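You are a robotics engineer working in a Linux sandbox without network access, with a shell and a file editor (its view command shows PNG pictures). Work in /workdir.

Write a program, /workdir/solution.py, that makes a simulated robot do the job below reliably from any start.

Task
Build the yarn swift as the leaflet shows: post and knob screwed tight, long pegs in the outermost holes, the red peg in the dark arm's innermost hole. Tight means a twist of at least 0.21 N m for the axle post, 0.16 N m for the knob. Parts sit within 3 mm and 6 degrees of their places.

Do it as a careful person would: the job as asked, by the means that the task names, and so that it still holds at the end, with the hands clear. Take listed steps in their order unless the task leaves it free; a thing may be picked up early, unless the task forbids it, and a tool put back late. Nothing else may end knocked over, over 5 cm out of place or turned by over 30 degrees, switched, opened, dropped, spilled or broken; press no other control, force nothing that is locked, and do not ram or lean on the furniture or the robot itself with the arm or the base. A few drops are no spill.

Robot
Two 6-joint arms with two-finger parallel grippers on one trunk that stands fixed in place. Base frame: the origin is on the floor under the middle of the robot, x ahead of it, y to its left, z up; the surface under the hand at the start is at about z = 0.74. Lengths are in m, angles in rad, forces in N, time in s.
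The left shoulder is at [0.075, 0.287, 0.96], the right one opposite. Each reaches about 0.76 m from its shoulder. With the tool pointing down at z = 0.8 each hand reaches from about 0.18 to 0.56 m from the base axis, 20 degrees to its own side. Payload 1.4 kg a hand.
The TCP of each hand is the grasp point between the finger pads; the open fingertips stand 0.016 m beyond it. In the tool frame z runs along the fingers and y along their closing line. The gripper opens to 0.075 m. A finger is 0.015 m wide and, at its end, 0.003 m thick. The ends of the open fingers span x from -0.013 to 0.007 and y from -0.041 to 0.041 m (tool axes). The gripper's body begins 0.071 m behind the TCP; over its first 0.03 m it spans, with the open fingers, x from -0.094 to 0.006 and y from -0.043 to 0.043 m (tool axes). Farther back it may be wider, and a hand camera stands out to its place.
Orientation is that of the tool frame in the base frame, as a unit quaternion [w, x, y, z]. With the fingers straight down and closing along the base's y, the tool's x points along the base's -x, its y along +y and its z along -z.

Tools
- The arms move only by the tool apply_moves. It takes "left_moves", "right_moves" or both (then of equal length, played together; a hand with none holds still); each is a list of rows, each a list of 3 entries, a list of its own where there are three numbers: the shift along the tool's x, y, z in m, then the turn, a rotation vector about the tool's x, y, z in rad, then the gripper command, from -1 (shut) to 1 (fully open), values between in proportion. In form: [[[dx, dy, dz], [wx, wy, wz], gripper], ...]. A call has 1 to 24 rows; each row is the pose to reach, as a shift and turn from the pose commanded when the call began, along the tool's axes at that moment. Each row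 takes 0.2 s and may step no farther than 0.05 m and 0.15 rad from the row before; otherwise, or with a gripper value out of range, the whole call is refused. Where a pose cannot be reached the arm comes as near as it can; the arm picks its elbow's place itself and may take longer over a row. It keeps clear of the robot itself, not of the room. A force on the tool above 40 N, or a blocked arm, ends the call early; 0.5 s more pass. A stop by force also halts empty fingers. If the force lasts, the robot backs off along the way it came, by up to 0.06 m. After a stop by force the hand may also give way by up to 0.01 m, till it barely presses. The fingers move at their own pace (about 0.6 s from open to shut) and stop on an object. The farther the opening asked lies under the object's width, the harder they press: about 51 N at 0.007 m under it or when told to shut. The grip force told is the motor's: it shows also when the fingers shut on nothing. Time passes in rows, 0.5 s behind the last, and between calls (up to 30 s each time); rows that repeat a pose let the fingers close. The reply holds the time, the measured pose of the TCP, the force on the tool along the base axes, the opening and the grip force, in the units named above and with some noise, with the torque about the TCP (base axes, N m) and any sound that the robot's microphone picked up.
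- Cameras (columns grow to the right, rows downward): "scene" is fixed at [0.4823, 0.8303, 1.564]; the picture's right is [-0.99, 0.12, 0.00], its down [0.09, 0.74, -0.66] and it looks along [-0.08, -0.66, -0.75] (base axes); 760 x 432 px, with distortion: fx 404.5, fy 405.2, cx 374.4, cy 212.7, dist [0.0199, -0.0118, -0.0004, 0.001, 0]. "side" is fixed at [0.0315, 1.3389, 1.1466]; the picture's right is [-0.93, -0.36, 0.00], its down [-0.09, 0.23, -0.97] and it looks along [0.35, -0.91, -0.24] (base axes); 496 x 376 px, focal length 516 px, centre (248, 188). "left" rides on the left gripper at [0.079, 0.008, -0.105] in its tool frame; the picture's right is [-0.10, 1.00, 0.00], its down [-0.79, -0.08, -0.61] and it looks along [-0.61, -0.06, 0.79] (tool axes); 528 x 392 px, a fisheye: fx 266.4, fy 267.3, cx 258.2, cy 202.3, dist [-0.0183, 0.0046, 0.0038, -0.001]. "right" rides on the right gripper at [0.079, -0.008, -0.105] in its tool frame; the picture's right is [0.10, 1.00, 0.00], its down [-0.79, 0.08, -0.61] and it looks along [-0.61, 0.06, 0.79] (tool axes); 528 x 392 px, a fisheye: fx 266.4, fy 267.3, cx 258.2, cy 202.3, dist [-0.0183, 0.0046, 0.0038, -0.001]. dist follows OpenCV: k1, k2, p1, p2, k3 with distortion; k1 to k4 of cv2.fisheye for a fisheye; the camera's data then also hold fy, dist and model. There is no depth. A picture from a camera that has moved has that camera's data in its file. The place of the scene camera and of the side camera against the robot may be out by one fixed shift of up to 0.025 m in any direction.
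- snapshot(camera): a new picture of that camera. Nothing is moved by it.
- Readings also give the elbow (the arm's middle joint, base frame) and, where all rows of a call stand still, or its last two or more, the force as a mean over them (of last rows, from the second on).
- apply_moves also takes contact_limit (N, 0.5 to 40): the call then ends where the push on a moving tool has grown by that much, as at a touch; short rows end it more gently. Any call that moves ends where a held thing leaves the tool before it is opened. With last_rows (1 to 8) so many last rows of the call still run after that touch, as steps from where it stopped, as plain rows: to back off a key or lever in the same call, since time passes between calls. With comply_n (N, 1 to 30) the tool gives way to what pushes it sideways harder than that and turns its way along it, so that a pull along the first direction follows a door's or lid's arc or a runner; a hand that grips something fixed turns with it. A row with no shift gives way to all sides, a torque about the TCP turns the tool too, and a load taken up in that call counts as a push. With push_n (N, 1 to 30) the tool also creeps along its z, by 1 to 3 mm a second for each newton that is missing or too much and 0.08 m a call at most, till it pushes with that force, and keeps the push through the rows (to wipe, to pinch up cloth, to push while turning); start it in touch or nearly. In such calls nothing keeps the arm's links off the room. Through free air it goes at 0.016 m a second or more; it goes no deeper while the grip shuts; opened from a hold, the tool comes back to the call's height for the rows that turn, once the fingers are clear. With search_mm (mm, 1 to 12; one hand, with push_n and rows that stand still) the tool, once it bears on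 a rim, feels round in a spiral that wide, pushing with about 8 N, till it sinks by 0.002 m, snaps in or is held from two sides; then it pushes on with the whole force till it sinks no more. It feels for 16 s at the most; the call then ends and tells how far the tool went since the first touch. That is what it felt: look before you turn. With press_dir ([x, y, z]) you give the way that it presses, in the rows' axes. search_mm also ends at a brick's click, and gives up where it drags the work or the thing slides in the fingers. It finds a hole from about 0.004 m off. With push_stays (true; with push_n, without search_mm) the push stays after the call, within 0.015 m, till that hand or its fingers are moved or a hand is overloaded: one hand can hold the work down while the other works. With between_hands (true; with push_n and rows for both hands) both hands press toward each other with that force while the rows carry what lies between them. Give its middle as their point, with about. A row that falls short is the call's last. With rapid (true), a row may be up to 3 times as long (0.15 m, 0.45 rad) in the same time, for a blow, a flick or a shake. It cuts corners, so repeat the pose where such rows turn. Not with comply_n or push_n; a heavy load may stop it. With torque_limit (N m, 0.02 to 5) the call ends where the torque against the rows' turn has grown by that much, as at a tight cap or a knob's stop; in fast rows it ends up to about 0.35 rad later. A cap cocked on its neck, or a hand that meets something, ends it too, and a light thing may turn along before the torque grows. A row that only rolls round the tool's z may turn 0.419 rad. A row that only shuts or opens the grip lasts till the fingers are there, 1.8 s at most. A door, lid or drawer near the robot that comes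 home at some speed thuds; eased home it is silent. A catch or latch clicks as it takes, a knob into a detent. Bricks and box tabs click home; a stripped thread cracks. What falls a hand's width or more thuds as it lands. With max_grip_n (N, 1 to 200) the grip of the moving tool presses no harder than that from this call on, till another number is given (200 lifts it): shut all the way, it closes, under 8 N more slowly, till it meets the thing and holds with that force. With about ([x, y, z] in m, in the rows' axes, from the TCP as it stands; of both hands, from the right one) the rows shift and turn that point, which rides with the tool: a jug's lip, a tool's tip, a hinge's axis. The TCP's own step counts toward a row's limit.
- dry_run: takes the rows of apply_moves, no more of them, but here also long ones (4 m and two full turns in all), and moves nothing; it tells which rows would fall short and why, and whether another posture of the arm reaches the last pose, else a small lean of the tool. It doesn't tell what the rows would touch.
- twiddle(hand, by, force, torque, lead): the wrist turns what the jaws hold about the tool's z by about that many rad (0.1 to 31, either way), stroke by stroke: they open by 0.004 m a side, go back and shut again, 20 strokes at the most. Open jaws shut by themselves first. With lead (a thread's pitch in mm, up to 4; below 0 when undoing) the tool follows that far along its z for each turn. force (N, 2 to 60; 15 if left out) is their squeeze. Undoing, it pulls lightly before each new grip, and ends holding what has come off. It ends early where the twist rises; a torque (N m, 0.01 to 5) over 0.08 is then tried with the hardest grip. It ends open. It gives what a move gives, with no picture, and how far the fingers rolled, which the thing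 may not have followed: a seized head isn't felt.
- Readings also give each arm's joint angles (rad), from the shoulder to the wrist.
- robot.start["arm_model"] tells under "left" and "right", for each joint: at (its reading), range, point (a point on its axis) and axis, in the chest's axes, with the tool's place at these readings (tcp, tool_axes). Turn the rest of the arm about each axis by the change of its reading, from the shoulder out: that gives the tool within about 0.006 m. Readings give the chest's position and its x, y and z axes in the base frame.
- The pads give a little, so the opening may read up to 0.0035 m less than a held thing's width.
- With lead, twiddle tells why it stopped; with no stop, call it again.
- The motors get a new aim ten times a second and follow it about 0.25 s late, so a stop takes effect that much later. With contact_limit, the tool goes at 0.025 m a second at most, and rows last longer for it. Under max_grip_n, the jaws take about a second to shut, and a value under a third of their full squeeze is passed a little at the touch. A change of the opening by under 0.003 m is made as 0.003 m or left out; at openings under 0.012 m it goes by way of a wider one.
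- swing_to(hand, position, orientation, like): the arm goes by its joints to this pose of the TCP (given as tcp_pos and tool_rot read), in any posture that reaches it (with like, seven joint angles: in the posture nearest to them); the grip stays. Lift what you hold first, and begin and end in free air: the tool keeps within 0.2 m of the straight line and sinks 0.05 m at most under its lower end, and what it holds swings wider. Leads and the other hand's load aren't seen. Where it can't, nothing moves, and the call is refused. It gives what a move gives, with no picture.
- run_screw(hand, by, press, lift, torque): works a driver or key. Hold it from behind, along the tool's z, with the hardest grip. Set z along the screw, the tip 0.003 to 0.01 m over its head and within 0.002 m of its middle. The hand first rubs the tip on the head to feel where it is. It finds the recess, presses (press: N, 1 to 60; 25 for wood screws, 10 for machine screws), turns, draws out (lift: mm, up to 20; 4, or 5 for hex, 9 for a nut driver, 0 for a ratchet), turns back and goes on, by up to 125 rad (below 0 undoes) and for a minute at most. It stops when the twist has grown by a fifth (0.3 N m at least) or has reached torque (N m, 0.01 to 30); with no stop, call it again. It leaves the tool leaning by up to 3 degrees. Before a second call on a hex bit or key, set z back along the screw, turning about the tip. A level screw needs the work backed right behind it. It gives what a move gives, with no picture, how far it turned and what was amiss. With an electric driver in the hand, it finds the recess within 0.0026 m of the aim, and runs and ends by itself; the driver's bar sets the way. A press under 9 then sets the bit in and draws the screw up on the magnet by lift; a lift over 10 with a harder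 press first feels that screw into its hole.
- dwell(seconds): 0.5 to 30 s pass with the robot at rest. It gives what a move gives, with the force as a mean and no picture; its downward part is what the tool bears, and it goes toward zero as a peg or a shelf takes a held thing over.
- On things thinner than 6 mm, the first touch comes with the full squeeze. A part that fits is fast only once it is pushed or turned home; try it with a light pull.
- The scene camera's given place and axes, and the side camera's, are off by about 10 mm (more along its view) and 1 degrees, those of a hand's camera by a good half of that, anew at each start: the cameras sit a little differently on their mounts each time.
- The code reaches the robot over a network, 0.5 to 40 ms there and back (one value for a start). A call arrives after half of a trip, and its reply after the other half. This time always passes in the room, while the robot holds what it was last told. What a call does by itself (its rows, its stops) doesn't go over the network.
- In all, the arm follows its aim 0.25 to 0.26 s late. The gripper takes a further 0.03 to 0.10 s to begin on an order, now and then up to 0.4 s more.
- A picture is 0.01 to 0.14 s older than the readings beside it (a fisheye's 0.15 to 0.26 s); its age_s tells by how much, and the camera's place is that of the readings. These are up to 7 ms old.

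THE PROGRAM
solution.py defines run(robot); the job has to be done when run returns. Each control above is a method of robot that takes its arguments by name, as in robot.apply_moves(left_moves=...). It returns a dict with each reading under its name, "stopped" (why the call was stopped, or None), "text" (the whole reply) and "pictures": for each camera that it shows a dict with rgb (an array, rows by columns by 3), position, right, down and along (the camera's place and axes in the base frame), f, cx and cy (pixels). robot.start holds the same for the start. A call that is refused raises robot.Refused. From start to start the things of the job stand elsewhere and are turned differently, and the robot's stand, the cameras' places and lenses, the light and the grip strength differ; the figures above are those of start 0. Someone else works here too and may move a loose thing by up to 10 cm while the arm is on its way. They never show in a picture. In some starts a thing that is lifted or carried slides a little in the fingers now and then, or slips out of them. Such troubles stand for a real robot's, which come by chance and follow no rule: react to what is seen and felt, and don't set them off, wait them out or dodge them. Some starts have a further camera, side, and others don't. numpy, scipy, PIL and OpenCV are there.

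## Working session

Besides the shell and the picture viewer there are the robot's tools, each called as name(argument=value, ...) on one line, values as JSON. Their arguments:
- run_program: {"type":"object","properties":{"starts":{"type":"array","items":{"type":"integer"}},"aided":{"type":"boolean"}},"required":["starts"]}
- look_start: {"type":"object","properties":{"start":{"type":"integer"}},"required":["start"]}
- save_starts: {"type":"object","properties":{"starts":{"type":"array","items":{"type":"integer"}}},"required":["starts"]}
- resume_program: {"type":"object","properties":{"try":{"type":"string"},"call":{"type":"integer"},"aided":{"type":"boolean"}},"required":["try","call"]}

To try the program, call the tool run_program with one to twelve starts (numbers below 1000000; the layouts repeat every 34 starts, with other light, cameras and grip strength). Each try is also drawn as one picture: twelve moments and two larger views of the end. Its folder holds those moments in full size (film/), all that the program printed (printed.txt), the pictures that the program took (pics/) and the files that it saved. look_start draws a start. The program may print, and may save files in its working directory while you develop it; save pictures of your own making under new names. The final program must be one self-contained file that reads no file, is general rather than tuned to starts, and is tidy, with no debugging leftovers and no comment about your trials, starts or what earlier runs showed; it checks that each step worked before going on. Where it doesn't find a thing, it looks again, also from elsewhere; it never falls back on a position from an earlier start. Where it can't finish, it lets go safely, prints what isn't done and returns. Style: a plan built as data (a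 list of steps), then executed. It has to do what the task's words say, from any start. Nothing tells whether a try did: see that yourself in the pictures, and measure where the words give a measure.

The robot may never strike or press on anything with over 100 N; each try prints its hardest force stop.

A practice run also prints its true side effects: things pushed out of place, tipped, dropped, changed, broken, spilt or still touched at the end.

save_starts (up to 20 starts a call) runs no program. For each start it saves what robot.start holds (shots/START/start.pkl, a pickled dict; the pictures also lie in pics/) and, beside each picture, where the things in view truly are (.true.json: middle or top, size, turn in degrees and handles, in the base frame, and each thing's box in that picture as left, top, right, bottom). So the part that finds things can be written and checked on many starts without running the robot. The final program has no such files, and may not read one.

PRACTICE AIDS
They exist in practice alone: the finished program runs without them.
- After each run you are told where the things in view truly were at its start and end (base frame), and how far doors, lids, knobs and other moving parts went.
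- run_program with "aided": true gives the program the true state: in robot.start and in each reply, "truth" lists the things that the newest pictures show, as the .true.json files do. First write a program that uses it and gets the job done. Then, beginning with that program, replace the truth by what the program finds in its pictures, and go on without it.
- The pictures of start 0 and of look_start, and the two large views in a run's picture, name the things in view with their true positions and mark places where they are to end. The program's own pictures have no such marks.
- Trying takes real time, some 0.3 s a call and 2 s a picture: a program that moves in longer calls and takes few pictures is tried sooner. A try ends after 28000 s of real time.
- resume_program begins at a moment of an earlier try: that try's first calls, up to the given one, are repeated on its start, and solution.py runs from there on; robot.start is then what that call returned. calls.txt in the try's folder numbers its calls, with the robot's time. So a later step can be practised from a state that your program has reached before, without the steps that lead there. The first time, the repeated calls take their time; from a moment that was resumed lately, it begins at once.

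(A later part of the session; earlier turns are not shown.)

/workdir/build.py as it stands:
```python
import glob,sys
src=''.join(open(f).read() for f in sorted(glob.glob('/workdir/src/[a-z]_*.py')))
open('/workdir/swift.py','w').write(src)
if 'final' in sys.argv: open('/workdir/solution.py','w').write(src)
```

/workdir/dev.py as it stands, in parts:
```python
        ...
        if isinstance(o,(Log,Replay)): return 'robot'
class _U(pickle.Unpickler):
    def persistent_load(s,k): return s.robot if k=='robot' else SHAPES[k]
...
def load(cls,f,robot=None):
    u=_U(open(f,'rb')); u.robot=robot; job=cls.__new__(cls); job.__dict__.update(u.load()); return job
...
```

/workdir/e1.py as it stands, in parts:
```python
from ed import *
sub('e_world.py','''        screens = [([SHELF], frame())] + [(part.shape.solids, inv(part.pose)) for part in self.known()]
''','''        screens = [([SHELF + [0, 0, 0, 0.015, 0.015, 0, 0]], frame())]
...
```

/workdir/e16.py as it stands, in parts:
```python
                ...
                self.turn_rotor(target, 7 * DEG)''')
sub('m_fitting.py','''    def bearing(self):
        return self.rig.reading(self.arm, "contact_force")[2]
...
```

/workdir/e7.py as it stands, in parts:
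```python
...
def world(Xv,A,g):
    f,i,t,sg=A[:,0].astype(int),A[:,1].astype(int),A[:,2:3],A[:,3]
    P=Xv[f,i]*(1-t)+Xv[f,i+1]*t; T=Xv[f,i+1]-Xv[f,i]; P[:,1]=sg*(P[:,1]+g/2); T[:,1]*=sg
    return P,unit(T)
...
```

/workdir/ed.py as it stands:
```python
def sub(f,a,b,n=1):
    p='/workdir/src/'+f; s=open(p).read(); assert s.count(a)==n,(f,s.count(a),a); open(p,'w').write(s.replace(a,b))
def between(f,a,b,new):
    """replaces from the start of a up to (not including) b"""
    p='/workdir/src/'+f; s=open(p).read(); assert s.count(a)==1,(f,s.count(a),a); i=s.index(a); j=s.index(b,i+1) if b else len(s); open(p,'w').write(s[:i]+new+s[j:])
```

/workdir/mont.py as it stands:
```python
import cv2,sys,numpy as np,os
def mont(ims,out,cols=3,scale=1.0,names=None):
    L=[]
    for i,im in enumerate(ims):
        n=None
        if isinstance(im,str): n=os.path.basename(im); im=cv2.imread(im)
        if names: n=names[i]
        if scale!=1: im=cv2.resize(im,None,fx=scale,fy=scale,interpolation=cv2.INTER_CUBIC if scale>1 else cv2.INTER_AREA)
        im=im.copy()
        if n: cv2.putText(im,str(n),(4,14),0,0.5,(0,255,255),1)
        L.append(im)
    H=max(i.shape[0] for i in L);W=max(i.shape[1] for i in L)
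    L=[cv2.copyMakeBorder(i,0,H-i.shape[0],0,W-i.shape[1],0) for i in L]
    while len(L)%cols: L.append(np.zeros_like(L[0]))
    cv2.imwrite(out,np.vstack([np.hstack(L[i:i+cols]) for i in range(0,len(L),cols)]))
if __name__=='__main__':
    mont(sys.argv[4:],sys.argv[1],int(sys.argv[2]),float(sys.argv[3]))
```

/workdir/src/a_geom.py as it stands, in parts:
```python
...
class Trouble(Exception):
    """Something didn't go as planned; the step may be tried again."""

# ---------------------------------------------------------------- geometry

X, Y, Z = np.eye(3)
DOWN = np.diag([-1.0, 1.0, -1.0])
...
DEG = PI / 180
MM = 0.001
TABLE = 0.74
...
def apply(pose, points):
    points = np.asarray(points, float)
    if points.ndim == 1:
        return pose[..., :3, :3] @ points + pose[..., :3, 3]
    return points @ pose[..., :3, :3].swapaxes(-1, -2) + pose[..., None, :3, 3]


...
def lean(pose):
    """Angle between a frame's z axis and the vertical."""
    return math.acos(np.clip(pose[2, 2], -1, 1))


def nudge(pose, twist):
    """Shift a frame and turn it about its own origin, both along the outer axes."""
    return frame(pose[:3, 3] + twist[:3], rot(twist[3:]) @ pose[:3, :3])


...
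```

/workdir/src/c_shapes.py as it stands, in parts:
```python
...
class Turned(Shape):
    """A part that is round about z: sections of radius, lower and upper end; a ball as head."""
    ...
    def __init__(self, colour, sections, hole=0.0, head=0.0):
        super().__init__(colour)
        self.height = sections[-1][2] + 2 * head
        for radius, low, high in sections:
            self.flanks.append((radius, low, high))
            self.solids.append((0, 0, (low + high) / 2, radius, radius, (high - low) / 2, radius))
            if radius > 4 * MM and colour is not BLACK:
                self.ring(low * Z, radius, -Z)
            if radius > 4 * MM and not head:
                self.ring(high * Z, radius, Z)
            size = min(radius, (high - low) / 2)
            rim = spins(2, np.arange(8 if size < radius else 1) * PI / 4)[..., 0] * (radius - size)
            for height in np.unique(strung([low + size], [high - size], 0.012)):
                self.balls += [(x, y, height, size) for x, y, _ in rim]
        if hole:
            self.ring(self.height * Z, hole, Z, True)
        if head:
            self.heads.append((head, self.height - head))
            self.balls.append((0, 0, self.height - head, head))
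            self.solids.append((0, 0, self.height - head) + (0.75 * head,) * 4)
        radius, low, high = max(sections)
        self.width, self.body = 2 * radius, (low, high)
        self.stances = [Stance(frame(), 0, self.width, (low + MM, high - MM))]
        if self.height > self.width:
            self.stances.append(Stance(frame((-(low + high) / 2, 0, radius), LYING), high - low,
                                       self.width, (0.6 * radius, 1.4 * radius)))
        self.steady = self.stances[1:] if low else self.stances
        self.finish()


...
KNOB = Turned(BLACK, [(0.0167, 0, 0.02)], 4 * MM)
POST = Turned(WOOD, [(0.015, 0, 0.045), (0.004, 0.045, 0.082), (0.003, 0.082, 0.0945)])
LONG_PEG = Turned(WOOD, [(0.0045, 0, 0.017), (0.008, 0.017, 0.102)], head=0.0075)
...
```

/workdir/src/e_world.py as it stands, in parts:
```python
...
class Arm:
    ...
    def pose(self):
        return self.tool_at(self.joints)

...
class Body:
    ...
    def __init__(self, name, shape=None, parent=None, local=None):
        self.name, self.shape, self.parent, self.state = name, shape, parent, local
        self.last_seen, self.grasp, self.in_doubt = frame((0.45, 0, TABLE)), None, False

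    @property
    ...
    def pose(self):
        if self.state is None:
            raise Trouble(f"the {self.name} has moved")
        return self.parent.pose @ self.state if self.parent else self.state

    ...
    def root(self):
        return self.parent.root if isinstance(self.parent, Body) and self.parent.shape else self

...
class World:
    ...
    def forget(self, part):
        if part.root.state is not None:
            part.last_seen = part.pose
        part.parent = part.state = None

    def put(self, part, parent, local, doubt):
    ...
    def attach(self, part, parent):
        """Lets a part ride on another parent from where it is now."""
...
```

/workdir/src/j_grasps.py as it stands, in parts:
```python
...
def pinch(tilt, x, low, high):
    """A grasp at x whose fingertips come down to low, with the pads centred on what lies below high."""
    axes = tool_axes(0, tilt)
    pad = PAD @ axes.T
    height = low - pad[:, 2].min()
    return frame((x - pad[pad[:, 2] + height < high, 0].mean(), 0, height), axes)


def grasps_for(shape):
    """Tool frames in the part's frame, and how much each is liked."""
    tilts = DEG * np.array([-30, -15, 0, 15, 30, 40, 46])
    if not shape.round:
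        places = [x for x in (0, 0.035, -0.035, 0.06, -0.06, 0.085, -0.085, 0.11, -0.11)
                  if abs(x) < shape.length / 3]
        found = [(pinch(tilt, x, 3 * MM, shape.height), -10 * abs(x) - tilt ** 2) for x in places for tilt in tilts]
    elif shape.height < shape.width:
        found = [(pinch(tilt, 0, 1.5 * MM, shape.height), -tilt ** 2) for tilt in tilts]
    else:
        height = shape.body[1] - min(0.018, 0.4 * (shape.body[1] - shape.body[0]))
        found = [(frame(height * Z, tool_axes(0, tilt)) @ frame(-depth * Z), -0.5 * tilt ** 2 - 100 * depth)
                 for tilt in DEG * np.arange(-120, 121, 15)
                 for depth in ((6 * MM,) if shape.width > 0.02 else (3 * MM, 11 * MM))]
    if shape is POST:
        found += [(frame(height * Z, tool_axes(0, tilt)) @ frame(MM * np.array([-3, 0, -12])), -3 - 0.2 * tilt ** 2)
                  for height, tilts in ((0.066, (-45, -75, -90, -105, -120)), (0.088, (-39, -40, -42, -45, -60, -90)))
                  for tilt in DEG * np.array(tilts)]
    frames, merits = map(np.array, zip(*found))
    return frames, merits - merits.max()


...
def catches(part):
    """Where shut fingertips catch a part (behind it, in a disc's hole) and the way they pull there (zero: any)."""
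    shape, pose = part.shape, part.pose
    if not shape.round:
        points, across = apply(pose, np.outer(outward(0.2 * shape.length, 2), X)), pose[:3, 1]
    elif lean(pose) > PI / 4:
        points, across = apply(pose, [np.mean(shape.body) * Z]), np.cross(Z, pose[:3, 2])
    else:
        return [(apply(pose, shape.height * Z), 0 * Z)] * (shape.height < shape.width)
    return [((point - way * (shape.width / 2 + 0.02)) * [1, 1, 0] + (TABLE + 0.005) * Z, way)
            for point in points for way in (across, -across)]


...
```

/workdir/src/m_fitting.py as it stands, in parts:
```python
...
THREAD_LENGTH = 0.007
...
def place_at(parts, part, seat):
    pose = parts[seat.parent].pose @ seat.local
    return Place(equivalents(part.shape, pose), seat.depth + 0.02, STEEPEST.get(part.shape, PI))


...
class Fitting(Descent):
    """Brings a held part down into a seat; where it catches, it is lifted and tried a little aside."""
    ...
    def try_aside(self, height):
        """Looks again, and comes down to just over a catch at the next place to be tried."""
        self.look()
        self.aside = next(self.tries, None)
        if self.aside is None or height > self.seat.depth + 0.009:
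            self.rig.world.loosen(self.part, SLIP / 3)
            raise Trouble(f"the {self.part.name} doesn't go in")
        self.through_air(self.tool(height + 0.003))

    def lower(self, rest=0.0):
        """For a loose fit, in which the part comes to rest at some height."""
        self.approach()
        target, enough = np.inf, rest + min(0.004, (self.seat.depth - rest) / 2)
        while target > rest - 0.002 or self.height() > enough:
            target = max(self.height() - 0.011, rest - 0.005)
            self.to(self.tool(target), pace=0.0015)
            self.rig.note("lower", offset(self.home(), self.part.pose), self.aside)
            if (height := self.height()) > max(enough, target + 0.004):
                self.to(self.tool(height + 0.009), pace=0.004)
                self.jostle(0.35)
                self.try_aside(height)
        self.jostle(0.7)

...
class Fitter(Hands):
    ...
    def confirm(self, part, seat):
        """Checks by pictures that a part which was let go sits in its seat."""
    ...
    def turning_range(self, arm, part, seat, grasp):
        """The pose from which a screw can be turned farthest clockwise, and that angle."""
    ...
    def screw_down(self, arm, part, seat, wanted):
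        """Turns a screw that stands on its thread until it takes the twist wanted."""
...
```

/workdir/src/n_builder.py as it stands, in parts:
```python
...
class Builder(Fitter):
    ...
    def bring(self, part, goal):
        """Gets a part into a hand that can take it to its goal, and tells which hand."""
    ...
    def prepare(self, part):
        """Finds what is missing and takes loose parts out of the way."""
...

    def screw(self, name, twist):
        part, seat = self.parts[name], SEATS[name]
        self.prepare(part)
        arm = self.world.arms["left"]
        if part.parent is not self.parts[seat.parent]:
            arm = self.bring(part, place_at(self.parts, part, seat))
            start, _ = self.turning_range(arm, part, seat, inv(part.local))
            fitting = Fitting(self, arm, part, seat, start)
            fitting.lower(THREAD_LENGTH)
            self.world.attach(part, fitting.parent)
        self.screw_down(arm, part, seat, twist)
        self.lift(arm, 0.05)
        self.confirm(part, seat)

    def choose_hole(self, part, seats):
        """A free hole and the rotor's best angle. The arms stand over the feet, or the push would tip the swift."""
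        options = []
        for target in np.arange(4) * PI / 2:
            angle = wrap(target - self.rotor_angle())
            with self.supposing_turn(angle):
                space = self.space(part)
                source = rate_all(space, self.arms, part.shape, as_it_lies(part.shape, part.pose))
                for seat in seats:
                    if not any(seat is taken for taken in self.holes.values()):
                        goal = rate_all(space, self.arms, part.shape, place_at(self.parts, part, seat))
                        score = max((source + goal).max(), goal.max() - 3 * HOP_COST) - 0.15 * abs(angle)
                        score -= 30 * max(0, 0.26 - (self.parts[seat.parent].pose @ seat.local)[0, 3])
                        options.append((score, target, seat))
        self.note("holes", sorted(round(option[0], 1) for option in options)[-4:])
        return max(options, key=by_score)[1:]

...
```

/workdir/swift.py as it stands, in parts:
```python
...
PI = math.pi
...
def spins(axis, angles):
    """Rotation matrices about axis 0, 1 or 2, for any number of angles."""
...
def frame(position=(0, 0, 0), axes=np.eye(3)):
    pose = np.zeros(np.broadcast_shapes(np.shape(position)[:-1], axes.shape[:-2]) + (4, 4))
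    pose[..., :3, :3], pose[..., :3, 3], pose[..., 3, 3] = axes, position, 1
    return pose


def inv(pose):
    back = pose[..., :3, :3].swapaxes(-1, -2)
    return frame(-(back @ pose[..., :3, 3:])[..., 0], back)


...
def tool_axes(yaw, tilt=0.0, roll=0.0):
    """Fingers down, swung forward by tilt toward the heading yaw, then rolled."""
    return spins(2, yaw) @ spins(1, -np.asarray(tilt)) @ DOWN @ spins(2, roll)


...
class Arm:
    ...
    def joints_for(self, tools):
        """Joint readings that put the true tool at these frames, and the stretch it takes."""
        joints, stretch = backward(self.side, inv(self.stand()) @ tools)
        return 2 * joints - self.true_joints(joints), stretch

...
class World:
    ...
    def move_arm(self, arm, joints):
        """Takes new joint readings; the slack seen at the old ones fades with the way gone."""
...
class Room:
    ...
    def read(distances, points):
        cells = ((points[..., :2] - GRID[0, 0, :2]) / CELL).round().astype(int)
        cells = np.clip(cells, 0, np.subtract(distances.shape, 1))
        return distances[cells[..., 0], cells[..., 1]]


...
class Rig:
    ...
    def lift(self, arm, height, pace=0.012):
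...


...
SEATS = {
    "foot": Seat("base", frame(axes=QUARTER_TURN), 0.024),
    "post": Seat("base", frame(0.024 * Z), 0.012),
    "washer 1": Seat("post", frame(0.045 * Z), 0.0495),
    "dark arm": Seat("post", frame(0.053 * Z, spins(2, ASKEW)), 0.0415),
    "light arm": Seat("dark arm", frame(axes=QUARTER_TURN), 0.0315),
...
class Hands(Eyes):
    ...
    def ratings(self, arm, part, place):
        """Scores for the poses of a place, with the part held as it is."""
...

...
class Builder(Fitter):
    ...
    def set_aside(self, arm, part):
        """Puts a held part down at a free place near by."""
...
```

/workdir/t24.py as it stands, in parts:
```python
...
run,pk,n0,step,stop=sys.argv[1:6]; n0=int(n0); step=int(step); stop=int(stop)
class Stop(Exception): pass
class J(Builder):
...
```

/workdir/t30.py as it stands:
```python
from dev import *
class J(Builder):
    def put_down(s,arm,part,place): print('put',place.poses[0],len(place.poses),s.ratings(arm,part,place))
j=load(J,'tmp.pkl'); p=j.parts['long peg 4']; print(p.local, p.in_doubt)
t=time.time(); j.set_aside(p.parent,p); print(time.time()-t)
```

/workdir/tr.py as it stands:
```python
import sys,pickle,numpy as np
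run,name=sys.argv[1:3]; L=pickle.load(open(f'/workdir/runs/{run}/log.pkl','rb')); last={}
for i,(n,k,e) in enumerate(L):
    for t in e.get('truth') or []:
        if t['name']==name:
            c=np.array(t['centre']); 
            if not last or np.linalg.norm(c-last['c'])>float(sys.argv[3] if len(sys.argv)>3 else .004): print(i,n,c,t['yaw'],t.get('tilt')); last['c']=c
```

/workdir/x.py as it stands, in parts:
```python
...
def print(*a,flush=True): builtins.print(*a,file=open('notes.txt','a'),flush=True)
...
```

```bash
cd /workdir; export OMP_NUM_THREADS=1; sed -i 's/class Stop(Exception)/class Stop(BaseException)/' t24.py;  cat bak/src_035/[a-z]_*.py > swift.py; python3 t24.py 035_start105 s14 748 14 803 | tail -32 | cut -c1-200 | grep -v "array(\[0.39"; python3 build.py; grep -n "TROUBLE" runs/035_start105/notes.txt | cut -c1-200; python3 t30.py
```

```text
[748] sweep 93.041 left dark arm [ 0.113 -0.     0.019] 1.503
[762] rotor 0.369
[762] hop long peg 4 right [ 0.002 -0.     0.087] 2.618 [ 0.445 -0.033  0.819]
press long peg 4 into an outermost hole: (777, 'apply_moves', 'snapshot')
[778] holes [np.float64(-1.8), np.float64(-1.3), np.float64(-1.3), np.float64(-0.1)]
press long peg 4 into an outermost hole: (780, 'snapshot', 'apply_moves')
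press long peg 4 into an outermost hole: (786, 'apply_moves', 'snapshot')
[790] holes [np.float64(-6.5), np.float64(-6.4), np.float64(-3.0), np.float64(-1.3)]
[790] hop long peg 4 right [ 0.01 -0.    0.09] 2.094 [ 0.445 -0.033  0.819]
press long peg 4 into an outermost hole: (794, 'apply_moves', 'snapshot')
[797] holes [np.float64(-6.5), np.float64(-6.4), np.float64(-3.0), np.float64(-1.3)]
[797] hop long peg 4 right [ 0.01 -0.    0.09] 2.094 [ 0.445 -0.033  0.819]
press long peg 4 into an outermost hole: (799, 'apply_moves', 'snapshot')
[800] holes [np.float64(-6.5), np.float64(-6.4), np.float64(-3.0), np.float64(-1.3)]
[800] hop long peg 4 right [ 0.01 -0.    0.09] 2.094 [ 0.445 -0.033  0.819]
press long peg 4 into an outermost hole: (802, 'apply_moves', 'snapshot')
[803] holes [np.float64(-6.5), np.float64(-6.4), np.float64(-3.0), np.float64(-1.3)]
[803] hop long peg 4 right [ 0.01 -0.    0.09] 2.094 [ 0.445 -0.033  0.819]
holder None (array([ 0.418, -0.249,  0.74 ]), 12, 0, array([0.   , 0.002, 1.   ]))
red peg holder (array([ 0.31 , -0.273,  0.745]), 12, 0, array([0.001, 0.004, 1.   ]))
long peg 1 dark arm (array([0.212, 0.1  , 0.823]), -165, 1, array([ 0.015, -0.003,  1.   ]))
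long peg 2 light arm (array([0.345, 0.334, 0.822]), -75, 1, array([ 0.011, -0.003,  1.   ]))
long peg 3 dark arm (array([0.579, 0.201, 0.818]), -165, 1, array([0.015, 0.002, 1.   ]))
long peg 4 None (array([ 0.663, -0.199,  0.748]), 8, 90, array([-0.989, -0.145,  0.   ]))
73:[282] TROUBLE put the first washer on : the washer 1 doesn't go in
193:[647] TROUBLE press long peg 2 into an outermost hole : drop long peg 2
249:[774] TROUBLE press long peg 4 into an outermost hole : drop long peg 4
254:[784] TROUBLE press long peg 4 into an outermost hole : the long peg 4 has moved
260:[797] TROUBLE press long peg 4 into an outermost hole : the long peg 4 can't be brought there as it is held
263:[800] TROUBLE press long peg 4 into an outermost hole : there is no place for the long peg 4
266:[803] TROUBLE press long peg 4 into an outermost hole : there is no place for the long peg 4
268:[806] TROUBLE in recover there is no place for the long peg 4
270:[806] TROUBLE press long peg 4 into an outermost hole : there is no place for the long peg 4
273:[809] TROUBLE press long peg 4 into an outermost hole : there is no place for the long peg 4
276:[812] TROUBLE press long peg 4 into an outermost hole : there is no place for the long peg 4
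278:[815] TROUBLE in recover there is no place for the long peg 4
[[ 0.    -0.145 -0.989  0.663]
 [ 0.     0.989 -0.145 -0.199]
 [ 1.     0.     0.     0.748]
 [ 0.     0.     0.     1.   ]] FalseTraceback (most recent call last):
  File "/workdir/t30.py", line 5, in <module>
    t=time.time(); j.set_aside(p.parent,p); print(time.time()-t)
                   ~~~~~~~~~~~^^^^^^^^^^^^
  File "/workdir/swift.py", line 2524, in set_aside
    if self.ratings(arm, part, place).max() > least:
       ~~~~~~~~~~~~^^^^^^^^^^^^^^^^^^
  File "/workdir/swift.py", line 2080, in ratings
    return rate(self.space(), arm, part.shape, place._replace(leeway=LEEWAY), inv(part.local)[None])[:, 0]
           ~~~~^^^^^^^^^^^^^^^^^^^^^^^^^^^^^^^^^^^^^^^^^^^^^^^^^^^^^^^^^^^^^^^^^^^^^^^^^^^^^^^^^^^^^
  File "/workdir/swift.py", line 1785, in rate
    scores = np.where(-grasps[:, 2, 2] >= math.cos(place.steepest), ease(arm, tools, place.rise, leeway), -np.inf)
                                                                    ~~~~^^^^^^^^^^^^^^^^^^^^^^^^^^^^^^^^
  File "/workdir/swift.py", line 1778, in ease
    spare = np.minimum(*(freedom(*arm.joints_for(shifted(tools, height * Z))) for height in (0, rise)))
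  File "/workdir/swift.py", line 1778, in <genexpr>
    spare = np.minimum(*(freedom(*arm.joints_for(shifted(tools, height * Z))) for height in (0, rise)))
                                  ^^^^^^^^^^^^^^
AttributeError: 'NoneType' object has no attribute 'joints_for'
```

```bash
cd /workdir; export OMP_NUM_THREADS=1; cat > t30.py <<'E'
from dev import *
class J(Builder):
    def put_down(s,arm,part,place): print('put',place.poses[0],len(place.poses),s.ratings(arm,part,place))
j=load(J,'runs/035_start105/s14.pkl'); p=j.parts['long peg 4']; a=j.arms[1]
j.world.move_arm(a,a.joints_for(frame((.5,-.2,.83),tool_axes(0,.8)))[0]); a.gap=.015
g=frame((0,0,.1),tool_axes(0,PI-.1,0))@frame(axes=spins(0,.2))
p.parent=a; p.state=inv(g); print(p.pose)
t=time.time(); j.set_aside(p.parent,p); print(time.time()-t)
E
python3 t30.py
```

```text
[[-0.624 -0.144  0.768  0.423]
 [ 0.02   0.98   0.2   -0.219]
 [-0.781  0.141 -0.608  0.891]
 [ 0.     0.     0.     1.   ]]
put [[-0.551 -0.615  0.565  0.413]
 [-0.294  0.776  0.557 -0.202]
 [-0.781  0.141 -0.608  0.821]
 [ 0.     0.     0.     1.   ]] 5 [-0.47  -inf  -inf  -inf  -inf]
7.315839052200317
```

```bash
cd /workdir; grep -n "MARK s10" runs/035_start107/notes.txt runs/035_start103/notes.txt; awk '/MARK s10/,0' runs/035_start107/notes.txt | grep -v "  held" | cut -c1-150 | head -70; python3 tr.py 035_start107 knob | tail -22 | cut -c1-150; cat t26.py
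```

```text
runs/035_start107/notes.txt:97:MARK s10 call 322
runs/035_start103/notes.txt:106:MARK s10 call 338
MARK s10 call 322
[322] hop knob right [-0.004  0.     0.018] 2.443 [ 0.28 -0.04  0.74]
[333] TESTDROP knob [ 0.551 -0.094  0.824] 8.036
[334] TROUBLE screw the knob tight : drop knob
[341] hop knob right [-0.003 -0.     0.017] 3.142 [ 0.28 -0.08  0.74]
[344] ASTRAY knob [[ 0.13 27.42]] [0.02 1.  ] [ 0.443 -0.153  0.74 ]
[344]    -> [ 0.446 -0.162  0.74 ]
[358] hop knob left [-0.003 -0.     0.017] 3.142 [0.391 0.155 0.846]
[376] lower [ 0.7  1.1 10.8  0.  -0.2  0.3] [0. 0. 0.]
[380] lower [ 0.2 -1.  10.9 -0.1 -0.  -0. ] [0. 0. 0.]
[384] lower [ 0.5 -2.5 10.8 -0.8 -0.2 -0.4] [0.001 0.    0.   ]
[388] lower [-1.2 -1.3 10.5 -0.4  0.1  0. ] [-0.001  0.001  0.   ]
[392] lower [ 0.1 -1.5 11.  -0.5 -0.   0. ] [ 0.    -0.001  0.   ]
[396] lower [ 0.9 -1.1 10.7 -0.3 -0.3 -0.2] [0.001 0.001 0.   ]
[400] lower [-0.7 -0.8 10.8 -0.2 -0.3 -0.2] [-0.001 -0.     0.   ]
[404] lower [ 1.9 -0.8 11.  -0.2 -0.3 -0.1] [ 0.001 -0.001  0.   ]
[408] lower [ 0.8  0.9 10.6 -0.4 -0.3  0.1] [-0.     0.001  0.   ]
[412] lower [ 0.3 -0.2 11.2 -0.3 -0.2  0.2] [-0.001 -0.001  0.   ]
[416] lower [ 2.2 -0.9 11.1 -0.4 -0.5 -0.4] [0.002 0.001 0.   ]
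[420] lower [-1.4  0.7 11.5 -0.4  0.2  0. ] [-0.002  0.001  0.   ]
[422] TROUBLE screw the knob tight : the knob doesn't go in
[435] hop knob left [-0.003 -0.     0.017] 3.142 [0.39  0.154 0.846]
[437] ASTRAY knob [[ 0.24 28.32]] [0.01 1.  ] [0.423 0.283 0.74 ]
[437]    -> [0.423 0.28  0.74 ]
[452] lower [ 1.1 -0.5 11.6 -0.  -0.  -0.1] [0. 0. 0.]
[456] lower [ 1.3 -0.7 11.2 -0.4 -0.3 -0. ] [0. 0. 0.]
[460] lower [ 1.2 -0.2 11.4 -0.4 -0.1  0. ] [0.001 0.    0.   ]
[464] lower [-0.7  0.2 11.4 -0.3  0.2 -0. ] [-0.001  0.001  0.   ]
[468] lower [ 1.3 -0.5 11.9 -0.3 -0.2  0.1] [ 0.    -0.001  0.   ]
[472] lower [ 0.9 -0.9 11.8 -0.5 -0.4 -0.1] [0.001 0.001 0.   ]
[476] lower [-0.8 -0.3 11.2 -0.4 -0.1 -0.2] [-0.001 -0.     0.   ]
[480] lower [ 2.5 -1.3 11.7 -0.5 -0.3  0.1] [ 0.001 -0.001  0.   ]
[484] lower [ 1.  -1.1 11.2 -0.5 -0.2 -0.4] [-0.     0.001  0.   ]
[488] lower [ 0.4  0.6 11.3  0.2 -0.3  0.1] [-0.001 -0.001  0.   ]
[492] lower [ 3.1  0.6 11.5 -0.1 -0.4 -0. ] [0.002 0.001 0.   ]
[496] lower [-1.7  0.9 11.1 -0.1 -0.1 -0. ] [-0.002  0.001  0.   ]
[498] TROUBLE screw the knob tight : the knob doesn't go in
[508] lower [ 0.4 -0.2 10.8 -0.1 -0.1 -0.1] [0. 0. 0.]
[512] lower [ 0.5 -0.1 10.4 -0.   0.2 -0.1] [0. 0. 0.]
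[516] lower [ 1.2 -0.4  9.8 -0.1 -0.   0.1] [0.001 0.    0.   ]
[520] lower [-0.5  0.7  9.9 -0.1 -0.2  0.1] [-0.001  0.001  0.   ]
[524] lower [ 1.5 -1.6 10.2 -0.3 -0.4  0.1] [ 0.    -0.001  0.   ]
[528] lower [ 0.9 -0.1 10.4 -0.  -0.2 -0. ] [0.001 0.001 0.   ]
[532] lower [-1.2  0.3 10.  -0.2  0.   0. ] [-0.001 -0.     0.   ]
[536] lower [ 2.2 -1.9  9.8 -0.3 -0.3 -0.1] [ 0.001 -0.001  0.   ]
[540] lower [-0.5 -1.3  9.8 -0.4  0.1 -0.5] [-0.     0.001  0.   ]
[544] lower [ 0.4  0.2 10.2  0.1 -0.3  0.1] [-0.001 -0.001  0.   ]
[548] lower [ 2.5 -0.8  9.9 -0.1 -0.2 -0. ] [0.002 0.001 0.   ]
[552] lower [-1.8  0.6  9.3  0.  -0.1 -0.2] [-0.002  0.001  0.   ]
[555] stroke 3.909 [-0.04  0.04  0.11] [ 2.8 -0.3 10.5] [-1.3  0.6 -0.8  0.3  0.3  0. ] 0.028
[562] TROUBLE screw the knob tight : the fingers missed the knob
[571] hop knob left [-0.003  0.     0.017] 3.142 [0.391 0.154 0.846]
[580] TROUBLE screw the knob tight : the fingers missed the knob
[596] hop knob left [-0.003  0.     0.017] 3.142 [0.391 0.154 0.846]
[599] ASTRAY knob [[ 0.07 28.86]] [0.01 1.  ] [0.343 0.001 0.74 ]
[599]    -> [ 0.343 -0.002  0.74 ]
[601] ASTRAY knob [[ 0.22 31.01]] [0.02 1.  ] [ 0.343 -0.002  0.74 ]
[601]    -> [ 0.342 -0.002  0.74 ]
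[604] TROUBLE screw the knob tight : the fingers missed the knob
[610] hop knob left [-0.003  0.     0.017] 3.142 [0.391 0.154 0.846]
[612] ASTRAY knob [[ 0.09 28.9 ]] [0.01 1.  ] [ 0.346 -0.002  0.74 ]
[612]    -> [ 0.346 -0.008  0.74 ]
[614] ASTRAY knob [[ 0.22 31.22]] [0.03 1.  ] [ 0.346 -0.008  0.74 ]
[614]    -> None
[614] TROUBLE screw the knob tight : the knob has moved
[623] hop knob left [-0.003  0.     0.017] 3.142 [0.391 0.154 0.846]
[627] ASTRAY knob [[ 0.03 28.73]] [0.01 1.  ] [ 0.346 -0.004  0.74 ]
[627]    -> [ 0.347 -0.007  0.74 ]
[629] ASTRAY knob [[ 0.19 31.09]] [0.02 1.  ] [ 0.347 -0.007  0.74 ]
[629]    -> None
509 apply_moves [0.393 0.157 0.874] 26.0 176
512 apply_moves [0.394 0.156 0.868] 26.0 176
521 apply_moves [0.393 0.157 0.874] 26.0 176
524 apply_moves [0.395 0.155 0.868] 26.0 176
525 apply_moves [0.393 0.156 0.874] 26.0 176
528 apply_moves [0.394 0.156 0.868] 26.0 176
533 apply_moves [0.391 0.156 0.872] 26.0 176
536 apply_moves [0.395 0.154 0.868] 26.0 176
537 apply_moves [0.394 0.154 0.872] 26.0 176
540 apply_moves [0.393 0.155 0.868] 25.0 176
541 apply_moves [0.392 0.158 0.873] 26.0 176
544 apply_moves [0.394 0.157 0.868] 26.0 176
545 apply_moves [0.393 0.156 0.872] 26.0 176
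548 apply_moves [0.396 0.155 0.868] 26.0 176
549 apply_moves [0.395 0.156 0.872] 26.0 176
551 apply_moves [0.392 0.157 0.868] 26.0 176
554 apply_moves [0.399 0.148 0.868] -111.0 180
555 apply_moves [0.389 0.149 0.868] 162.0 180
557 apply_moves [0.372 0.133 0.852] 153.0 160
558 apply_moves [0.34  0.005 0.756] 51.0 90
580 apply_moves [0.345 0.002 0.756] 28.0 90
604 apply_moves [ 0.347 -0.002  0.756] 30.0 90
from dev import *
run,pk,name,a,b=sys.argv[1:6]; a=int(a); b=int(b)
class J(Builder):
    def note(s,*w): print(*w)
    def picture(s,arm): return View(s.pic,arm,s.world.other(arm))
oj=S.judge
def judge(world,views,part):
    r=oj(world,views,part); sh=[]
    for v in views: world.revisit(v); sh+=[np.round(x,2).tolist() for x in world.support(v,[part]).values()]
    print('   judge',part.name,part.pose[:3,3],round(heading(part.pose)/DEG),round(lean(part.pose)/DEG),r[0],round(r[1]),sh); return r
S.judge=judge
R=Replay('runs/'+run); j=load(J,f'runs/{run}/{pk}.pkl',R); w=j.world; p=j.parts[name]
e=R.log[a][2]; j.take(e); w.forget(p); p.last_seen=shifted(p.last_seen,.1*Z)
views=[]
for n,k,e in R.log[a+1:b]:
    e=unpack(e)
    if n!='snapshot': j.take(e); continue
    j.pic=e['pictures'][k['camera']]; views.append(j.look(w.arms[k['camera']])); t=time.time()
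    j.find_missing(views)
    print(len(views),f'{time.time()-t:.1f}s',[q.name for q in j.missing()],[(t['centre'],t['yaw'],t['tilt']) for t in e.get('truth',[]) if NAMES.get(t['name'])==name])
    if p.state is not None: print('   ',apply(p.pose,(0,0,p.shape.height/2)),heading(p.pose)/DEG,lean(p.pose)/DEG); break
```

```bash
cd /workdir; python3 - <<'E'
import glob,re
import numpy as np
for mark,end in (('MARK s10 ','MARK s11 '),('MARK s5 ','MARK s6 ')):
    hs=[];miss=[]
    for f in sorted(glob.glob('runs/0[23]*_start*/notes.txt')):
        t=open(f).read()
        if mark not in t or end not in t: continue
        seg=t[t.index(mark):t.index(end)].split('\n'); L=[]
        for l in seg:
            m=re.search(r'lower \[\s*(\S+)\s+(\S+)\s+(\S+)',l)
            if m: L.append(float(m.group(3)))
            if 'stroke' in l: break
        if L: hs.append(L[-1]); miss+=L[:-1]
    print(mark,'accepted',np.sort(hs),'\n  before',np.sort(miss))
E
```

```text
MARK s10  accepted [6.5 6.6 6.7 6.8 6.8 6.9 6.9 6.9 7.  7.1 7.1 7.2 7.2 7.2 7.2 7.2 7.3 7.3
 7.3 7.3 7.3 7.3 7.4 7.4 7.4 7.4 7.4 7.4 7.5 7.5 7.6 7.6 7.6 7.7 7.8 8.1
 8.3 8.3] 
  before [ 7.   7.2  7.4  7.5  7.8  7.9  8.9 10.6 10.7 10.9 10.9 11.  11.  11.1
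 11.1 11.3 11.3 11.3 11.5 11.6 11.9 11.9 11.9 11.9 12.1 12.1 12.3 12.4
 12.4 12.5 12.5 12.8 12.9]
MARK s5  accepted [3.6 3.8 3.8 3.9 3.9 3.9 4.  4.1 4.1 4.1 4.1 4.1 4.1 4.1 4.2 4.2 4.2 4.2
 4.2 4.2 4.2 4.2 4.2 4.2 4.3 4.3 4.3 4.3 4.3 4.3 4.4 4.5 4.5 4.5 4.5 4.6
 4.6 4.9 4.9 5.2 5.2 5.2 5.8 5.8 9.4] 
  before [ 9.9  9.9 10.2 10.4 10.5 10.6 10.6 10.6 10.7 10.7 10.7 10.8 10.8 10.8
 10.9 10.9 11.  11.  11.1 11.1 11.1 11.1 11.2 11.2 11.4 11.4 11.5 11.5
 11.5 11.6 13.2]
```

```bash
cd /workdir; awk '/MARK s10/,0' runs/035_start103/notes.txt | grep -v "  held" | cut -c1-150 | head -30; python3 tr.py 035_start103 knob | tail -8 | cut -c1-150; cat mc.py; grep -n "stance_of\|\.stances\|\.steady\|lean(" src/*.py | cut -c1-190
```

```text
MARK s10 call 338
[338] hop knob left [-0.004  0.     0.019] 2.618 [0.315 0.48  0.74 ]
[348] TESTDROP knob [0.588 0.293 0.864] 5.209
[349] TROUBLE screw the knob tight : drop knob
[383] TROUBLE screw the knob tight : the knob isn't to be seen
[416] TROUBLE screw the knob tight : the knob isn't to be seen
[423] TROUBLE screw the knob tight : no hand can take the knob there
[425] TROUBLE screw the knob tight : no hand can take the knob there
[427] TROUBLE screw the knob tight : no hand can take the knob there
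[429] TROUBLE screw the knob tight : no hand can take the knob there
[431] TROUBLE screw the knob tight : no hand can take the knob there
GAVE UP screw the knob tight
0 start [0.612 0.261 0.75 ] -149.0 0
346 apply_moves [0.607 0.263 0.777] -150.0 1
348 apply_moves [0.49  0.34  0.756] 2.0 90
"""mc.py STEP NAME nsamples [layouts]: drops a part at random near where it was and plays the step kinematically"""
from fake import *
import copy,io
from dev import _P,_U
step,name,N=int(sys.argv[1]),sys.argv[2],int(sys.argv[3])
def clone(j):
    b=io.BytesIO(); _P(b).dump(j.__dict__); b.seek(0); k=Fake.__new__(Fake); k.__dict__.update(_U(b).load())
    allseats=OUTER_SEATS+INNER_SEATS
    k.holes=dict(j.holes); k.seats=dict(j.seats); return k
def f(n):
    j=Fake(n); r=np.random.default_rng(n); out=[]
    try:
        for st in PLAN[:step]: getattr(j,st.action)(*st.arguments)
    except Trouble as e: return []
    p0=j.parts[name].pose[:3,3]; hub=j.parts['base'].pose[:3,3]
    while len(out)<N:
        k=clone(j); p=k.parts[name]; stance=p.shape.stances[-1]
        c=p0+(hub-p0)*r.uniform(0,.6)+r.normal(0,.08,3); c[2]=TABLE
        pose=frame(c,spins(2,r.uniform(0,2*PI)))@stance.pose
        if any(overlap(p.shape,pose,o)>0 for o in k.world.known() if o is not p) or k.room.read(k.room.inland,balls_at(p.shape,pose)).min()<.005: continue
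        k.world.put(p,None,pose,spread(1,1)); k.log=[]; t=time.time(); res='ok'
        try: getattr(k,PLAN[step].action)(*PLAN[step].arguments)
        except Trouble as e: res=str(e)
        out.append((n,pose,res,[w[0] for w in k.log]))
        if res!='ok':
            k=clone(j); k.world.put(k.parts[name],None,pose,spread(1,1)); save(k,f'mc/{name[:4]}{n}_{len(out)}.pkl')
            print(n,len(out),c[:2].round(3),round(heading(pose@inv(stance.pose))/DEG),'hub',hub[:2].round(2),'holder',k.parts['holder'].pose[:2,3].round(2),res,out[-1][3],flush=True)
    return out
if __name__=='__main__':
    from multiprocessing import Pool
    res=sum(Pool(2).map(f,[int(a) for a in sys.argv[4:]] or range(0,34,3),1),[])
    print(sum(r[2]=='ok' for r in res),'of',len(res),'drags',sum('drag' in r[3] for r in res))
src/a_geom.py:88:def lean(pose):
src/c_shapes.py:120:        self.stances = self.steady = [Stance(frame(), length, width, (2 * MM, height - 2 * MM))]
src/c_shapes.py:150:        self.stances = [Stance(frame(), 0, self.width, (low + MM, high - MM))]
src/c_shapes.py:152:            self.stances.append(Stance(frame((-(low + high) / 2, 0, radius), LYING), high - low,
src/c_shapes.py:154:        self.steady = self.stances[1:] if low else self.stances
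src/f_find.py:222:    found = [result for part in parts for stance in part.shape.stances
src/f_find.py:265:    for stance in part.shape.steady:
src/j_grasps.py:56:    return 0.06 if shape.height > shape.width and lean(pose) < PI / 4 else HOVER
src/j_grasps.py:59:def stance_of(part):
src/j_grasps.py:60:    return part.shape.stances[-1 if lean(part.pose) > PI / 4 else 0]
src/j_grasps.py:71:    if lean(pose) < PI / 4:
src/j_grasps.py:120:    elif lean(pose) > PI / 4:
src/j_grasps.py:133:    if not part.shape.round or lean(part.pose) < PI / 4:
src/j_grasps.py:173:    for stance in shape.steady:
src/l_hands.py:81:        lay(self.world, part, stance_of(part))
src/l_hands.py:130:        self.note("drag", root.name, arm.name, pull.touch[:3, 3], lean(root.pose @ pull.touch), pull.shift, pull.pinched)
src/l_hands.py:139:        tool, force = nudge(tool, -descent.lag), 0 if pull.pinched else 7 if root.shape.round and lean(root.pose) < PI / 4 else 1
src/l_hands.py:149:        if pull.pinched and lean(root.pose) < PI / 4:
src/n_builder.py:100:        self.note("hop", part.name, hop.arm.name, hop.grasp[:3, 3], lean(hop.grasp), hop.target.poses[0][:3, 3])
```

```bash
cd /workdir; export OMP_NUM_THREADS=1; cat > e2.py <<'E'
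from ed import *
sub('a_geom.py','''def nudge(pose, twist):''','''def on_its_side(pose):
    return abs(pose[2, 2]) < 0.7


def nudge(pose, twist):''')
sub('c_shapes.py','''        if self.height > self.width:
            self.stances.append''','''        if self.height > self.width / 2:
            self.stances.append''')
sub('c_shapes.py','''POST = Turned(''','''KNOB_OVERTURNED = frame(KNOB.height * Z, spins(1, PI))
KNOB.steady = KNOB.stances + [KNOB.stances[0]._replace(pose=KNOB_OVERTURNED)]
POST = Turned(''')
sub('j_grasps.py','''    if shape is POST:
''','''    if shape is KNOB:
        found.append((pinch(60 * DEG, 0, 1.5 * MM, shape.height), -1.2))
        found += [(KNOB_OVERTURNED @ grasp, merit) for grasp, merit in found]
    if shape is POST:
''')
sub('j_grasps.py','shape.height > shape.width and lean(pose) < PI / 4 else','shape.height > shape.width and not on_its_side(pose) else')
sub('j_grasps.py','''    return part.shape.stances[-1 if lean(part.pose) > PI / 4 else 0]''','''    return min(part.shape.steady, key=lambda stance: abs(lean(stance.pose) - lean(part.pose)))''')
sub('j_grasps.py','''    if lean(pose) < PI / 4:
''','''    if not on_its_side(pose):
''')
sub('j_grasps.py','''    elif lean(pose) > PI / 4:''','''    elif on_its_side(pose):''')
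sub('j_grasps.py','''        return [(apply(pose, shape.height * Z), 0 * Z)] * (shape.height < shape.width)''','''        return [(apply(pose, shape.height / 2 * Z) + shape.height / 2 * Z, 0 * Z)] * (shape.height < shape.width)''')
sub('j_grasps.py','''    if not part.shape.round or lean(part.pose) < PI / 4:''','''    if not (part.shape.round and on_its_side(part.pose)):''')
sub('l_hands.py','''        tool, force = nudge(tool, -descent.lag), 0 if pull.pinched else 7 if root.shape.round and lean(root.pose) < PI / 4 else 1
''','''        tool, by_hole = nudge(tool, -descent.lag), root.shape.round and not on_its_side(root.pose)
        force = 0 if pull.pinched else 7 if by_hole else 1
''')
sub('l_hands.py','if pull.pinched and lean(root.pose) < PI / 4:','if pull.pinched and not on_its_side(root.pose):')
sub('m_fitting.py','(self.seat.depth - rest) / 2)','0.37 * (self.seat.depth - rest))')
sub('m_fitting.py','''            raise Trouble(f"the {self.part.name} doesn't go in")''','''            raise Misfit(f"the {self.part.name} doesn't go in")''')
sub('a_geom.py','''

# ---------------------------------------------------------------- geometry''','''

class Misfit(Trouble):
    """A part doesn't go into its seat."""


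# ---------------------------------------------------------------- geometry''')
sub('e_world.py','''        self.last_seen, self.grasp, self.in_doubt = frame((0.45, 0, TABLE)), None, False
''','''        self.last_seen, self.grasp = frame((0.45, 0, TABLE)), None
        self.in_doubt = self.has_fallen = False
''')
sub('e_world.py','''            part.last_seen = part.pose
''','''            part.last_seen = part.pose
            part.has_fallen |= part.parent is not None
''')
between('n_builder.py','    def screw(self','    def choose_hole','''    def stand_on_thread(self, part, seat):
        """Brings a screw down on its thread, and tells which hand holds it there."""
        arm = self.bring(part, place_at(self.parts, part, seat))
        start, _ = self.turning_range(arm, part, seat, inv(part.local))
        fitting = Fitting(self, arm, part, seat, start)
        fitting.lower(THREAD_LENGTH)
        self.world.attach(part, fitting.parent)
        return arm

    def screw(self, name, twist):
        part, seat = self.parts[name], SEATS[name]
        self.prepare(part)
        arm = self.world.arms["left"]
        try:
            if part.parent is not self.parts[seat.parent]:
                arm = self.stand_on_thread(part, seat)
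        except Misfit:
            if part.shape is not KNOB or not part.has_fallen:
                raise
            # Which way up the knob has landed doesn't show, so it is turned over.
            part.state, part.grasp = part.state @ KNOB_OVERTURNED, KNOB_OVERTURNED @ part.grasp
            self.lift(part.parent, 0.03)
            arm = self.stand_on_thread(part, seat)
        self.screw_down(arm, part, seat, twist)
        self.lift(arm, 0.05)
        self.confirm(part, seat)

''')
E
python3 e2.py; python3 build.py
python3 - <<'E'
import re
s=open('dev.py').read()
print(s[s.index('class _U'):])
E
```

```text
class _U(pickle.Unpickler):
    def persistent_load(s,k): return s.robot if k=='robot' else SHAPES[k]
def save(job,f): _P(open(f,'wb')).dump(job.__dict__)
def load(cls,f,robot=None):
    u=_U(open(f,'rb')); u.robot=robot; job=cls.__new__(cls); job.__dict__.update(u.load()); return job
Body.in_doubt=False; Body.grasp=None
```

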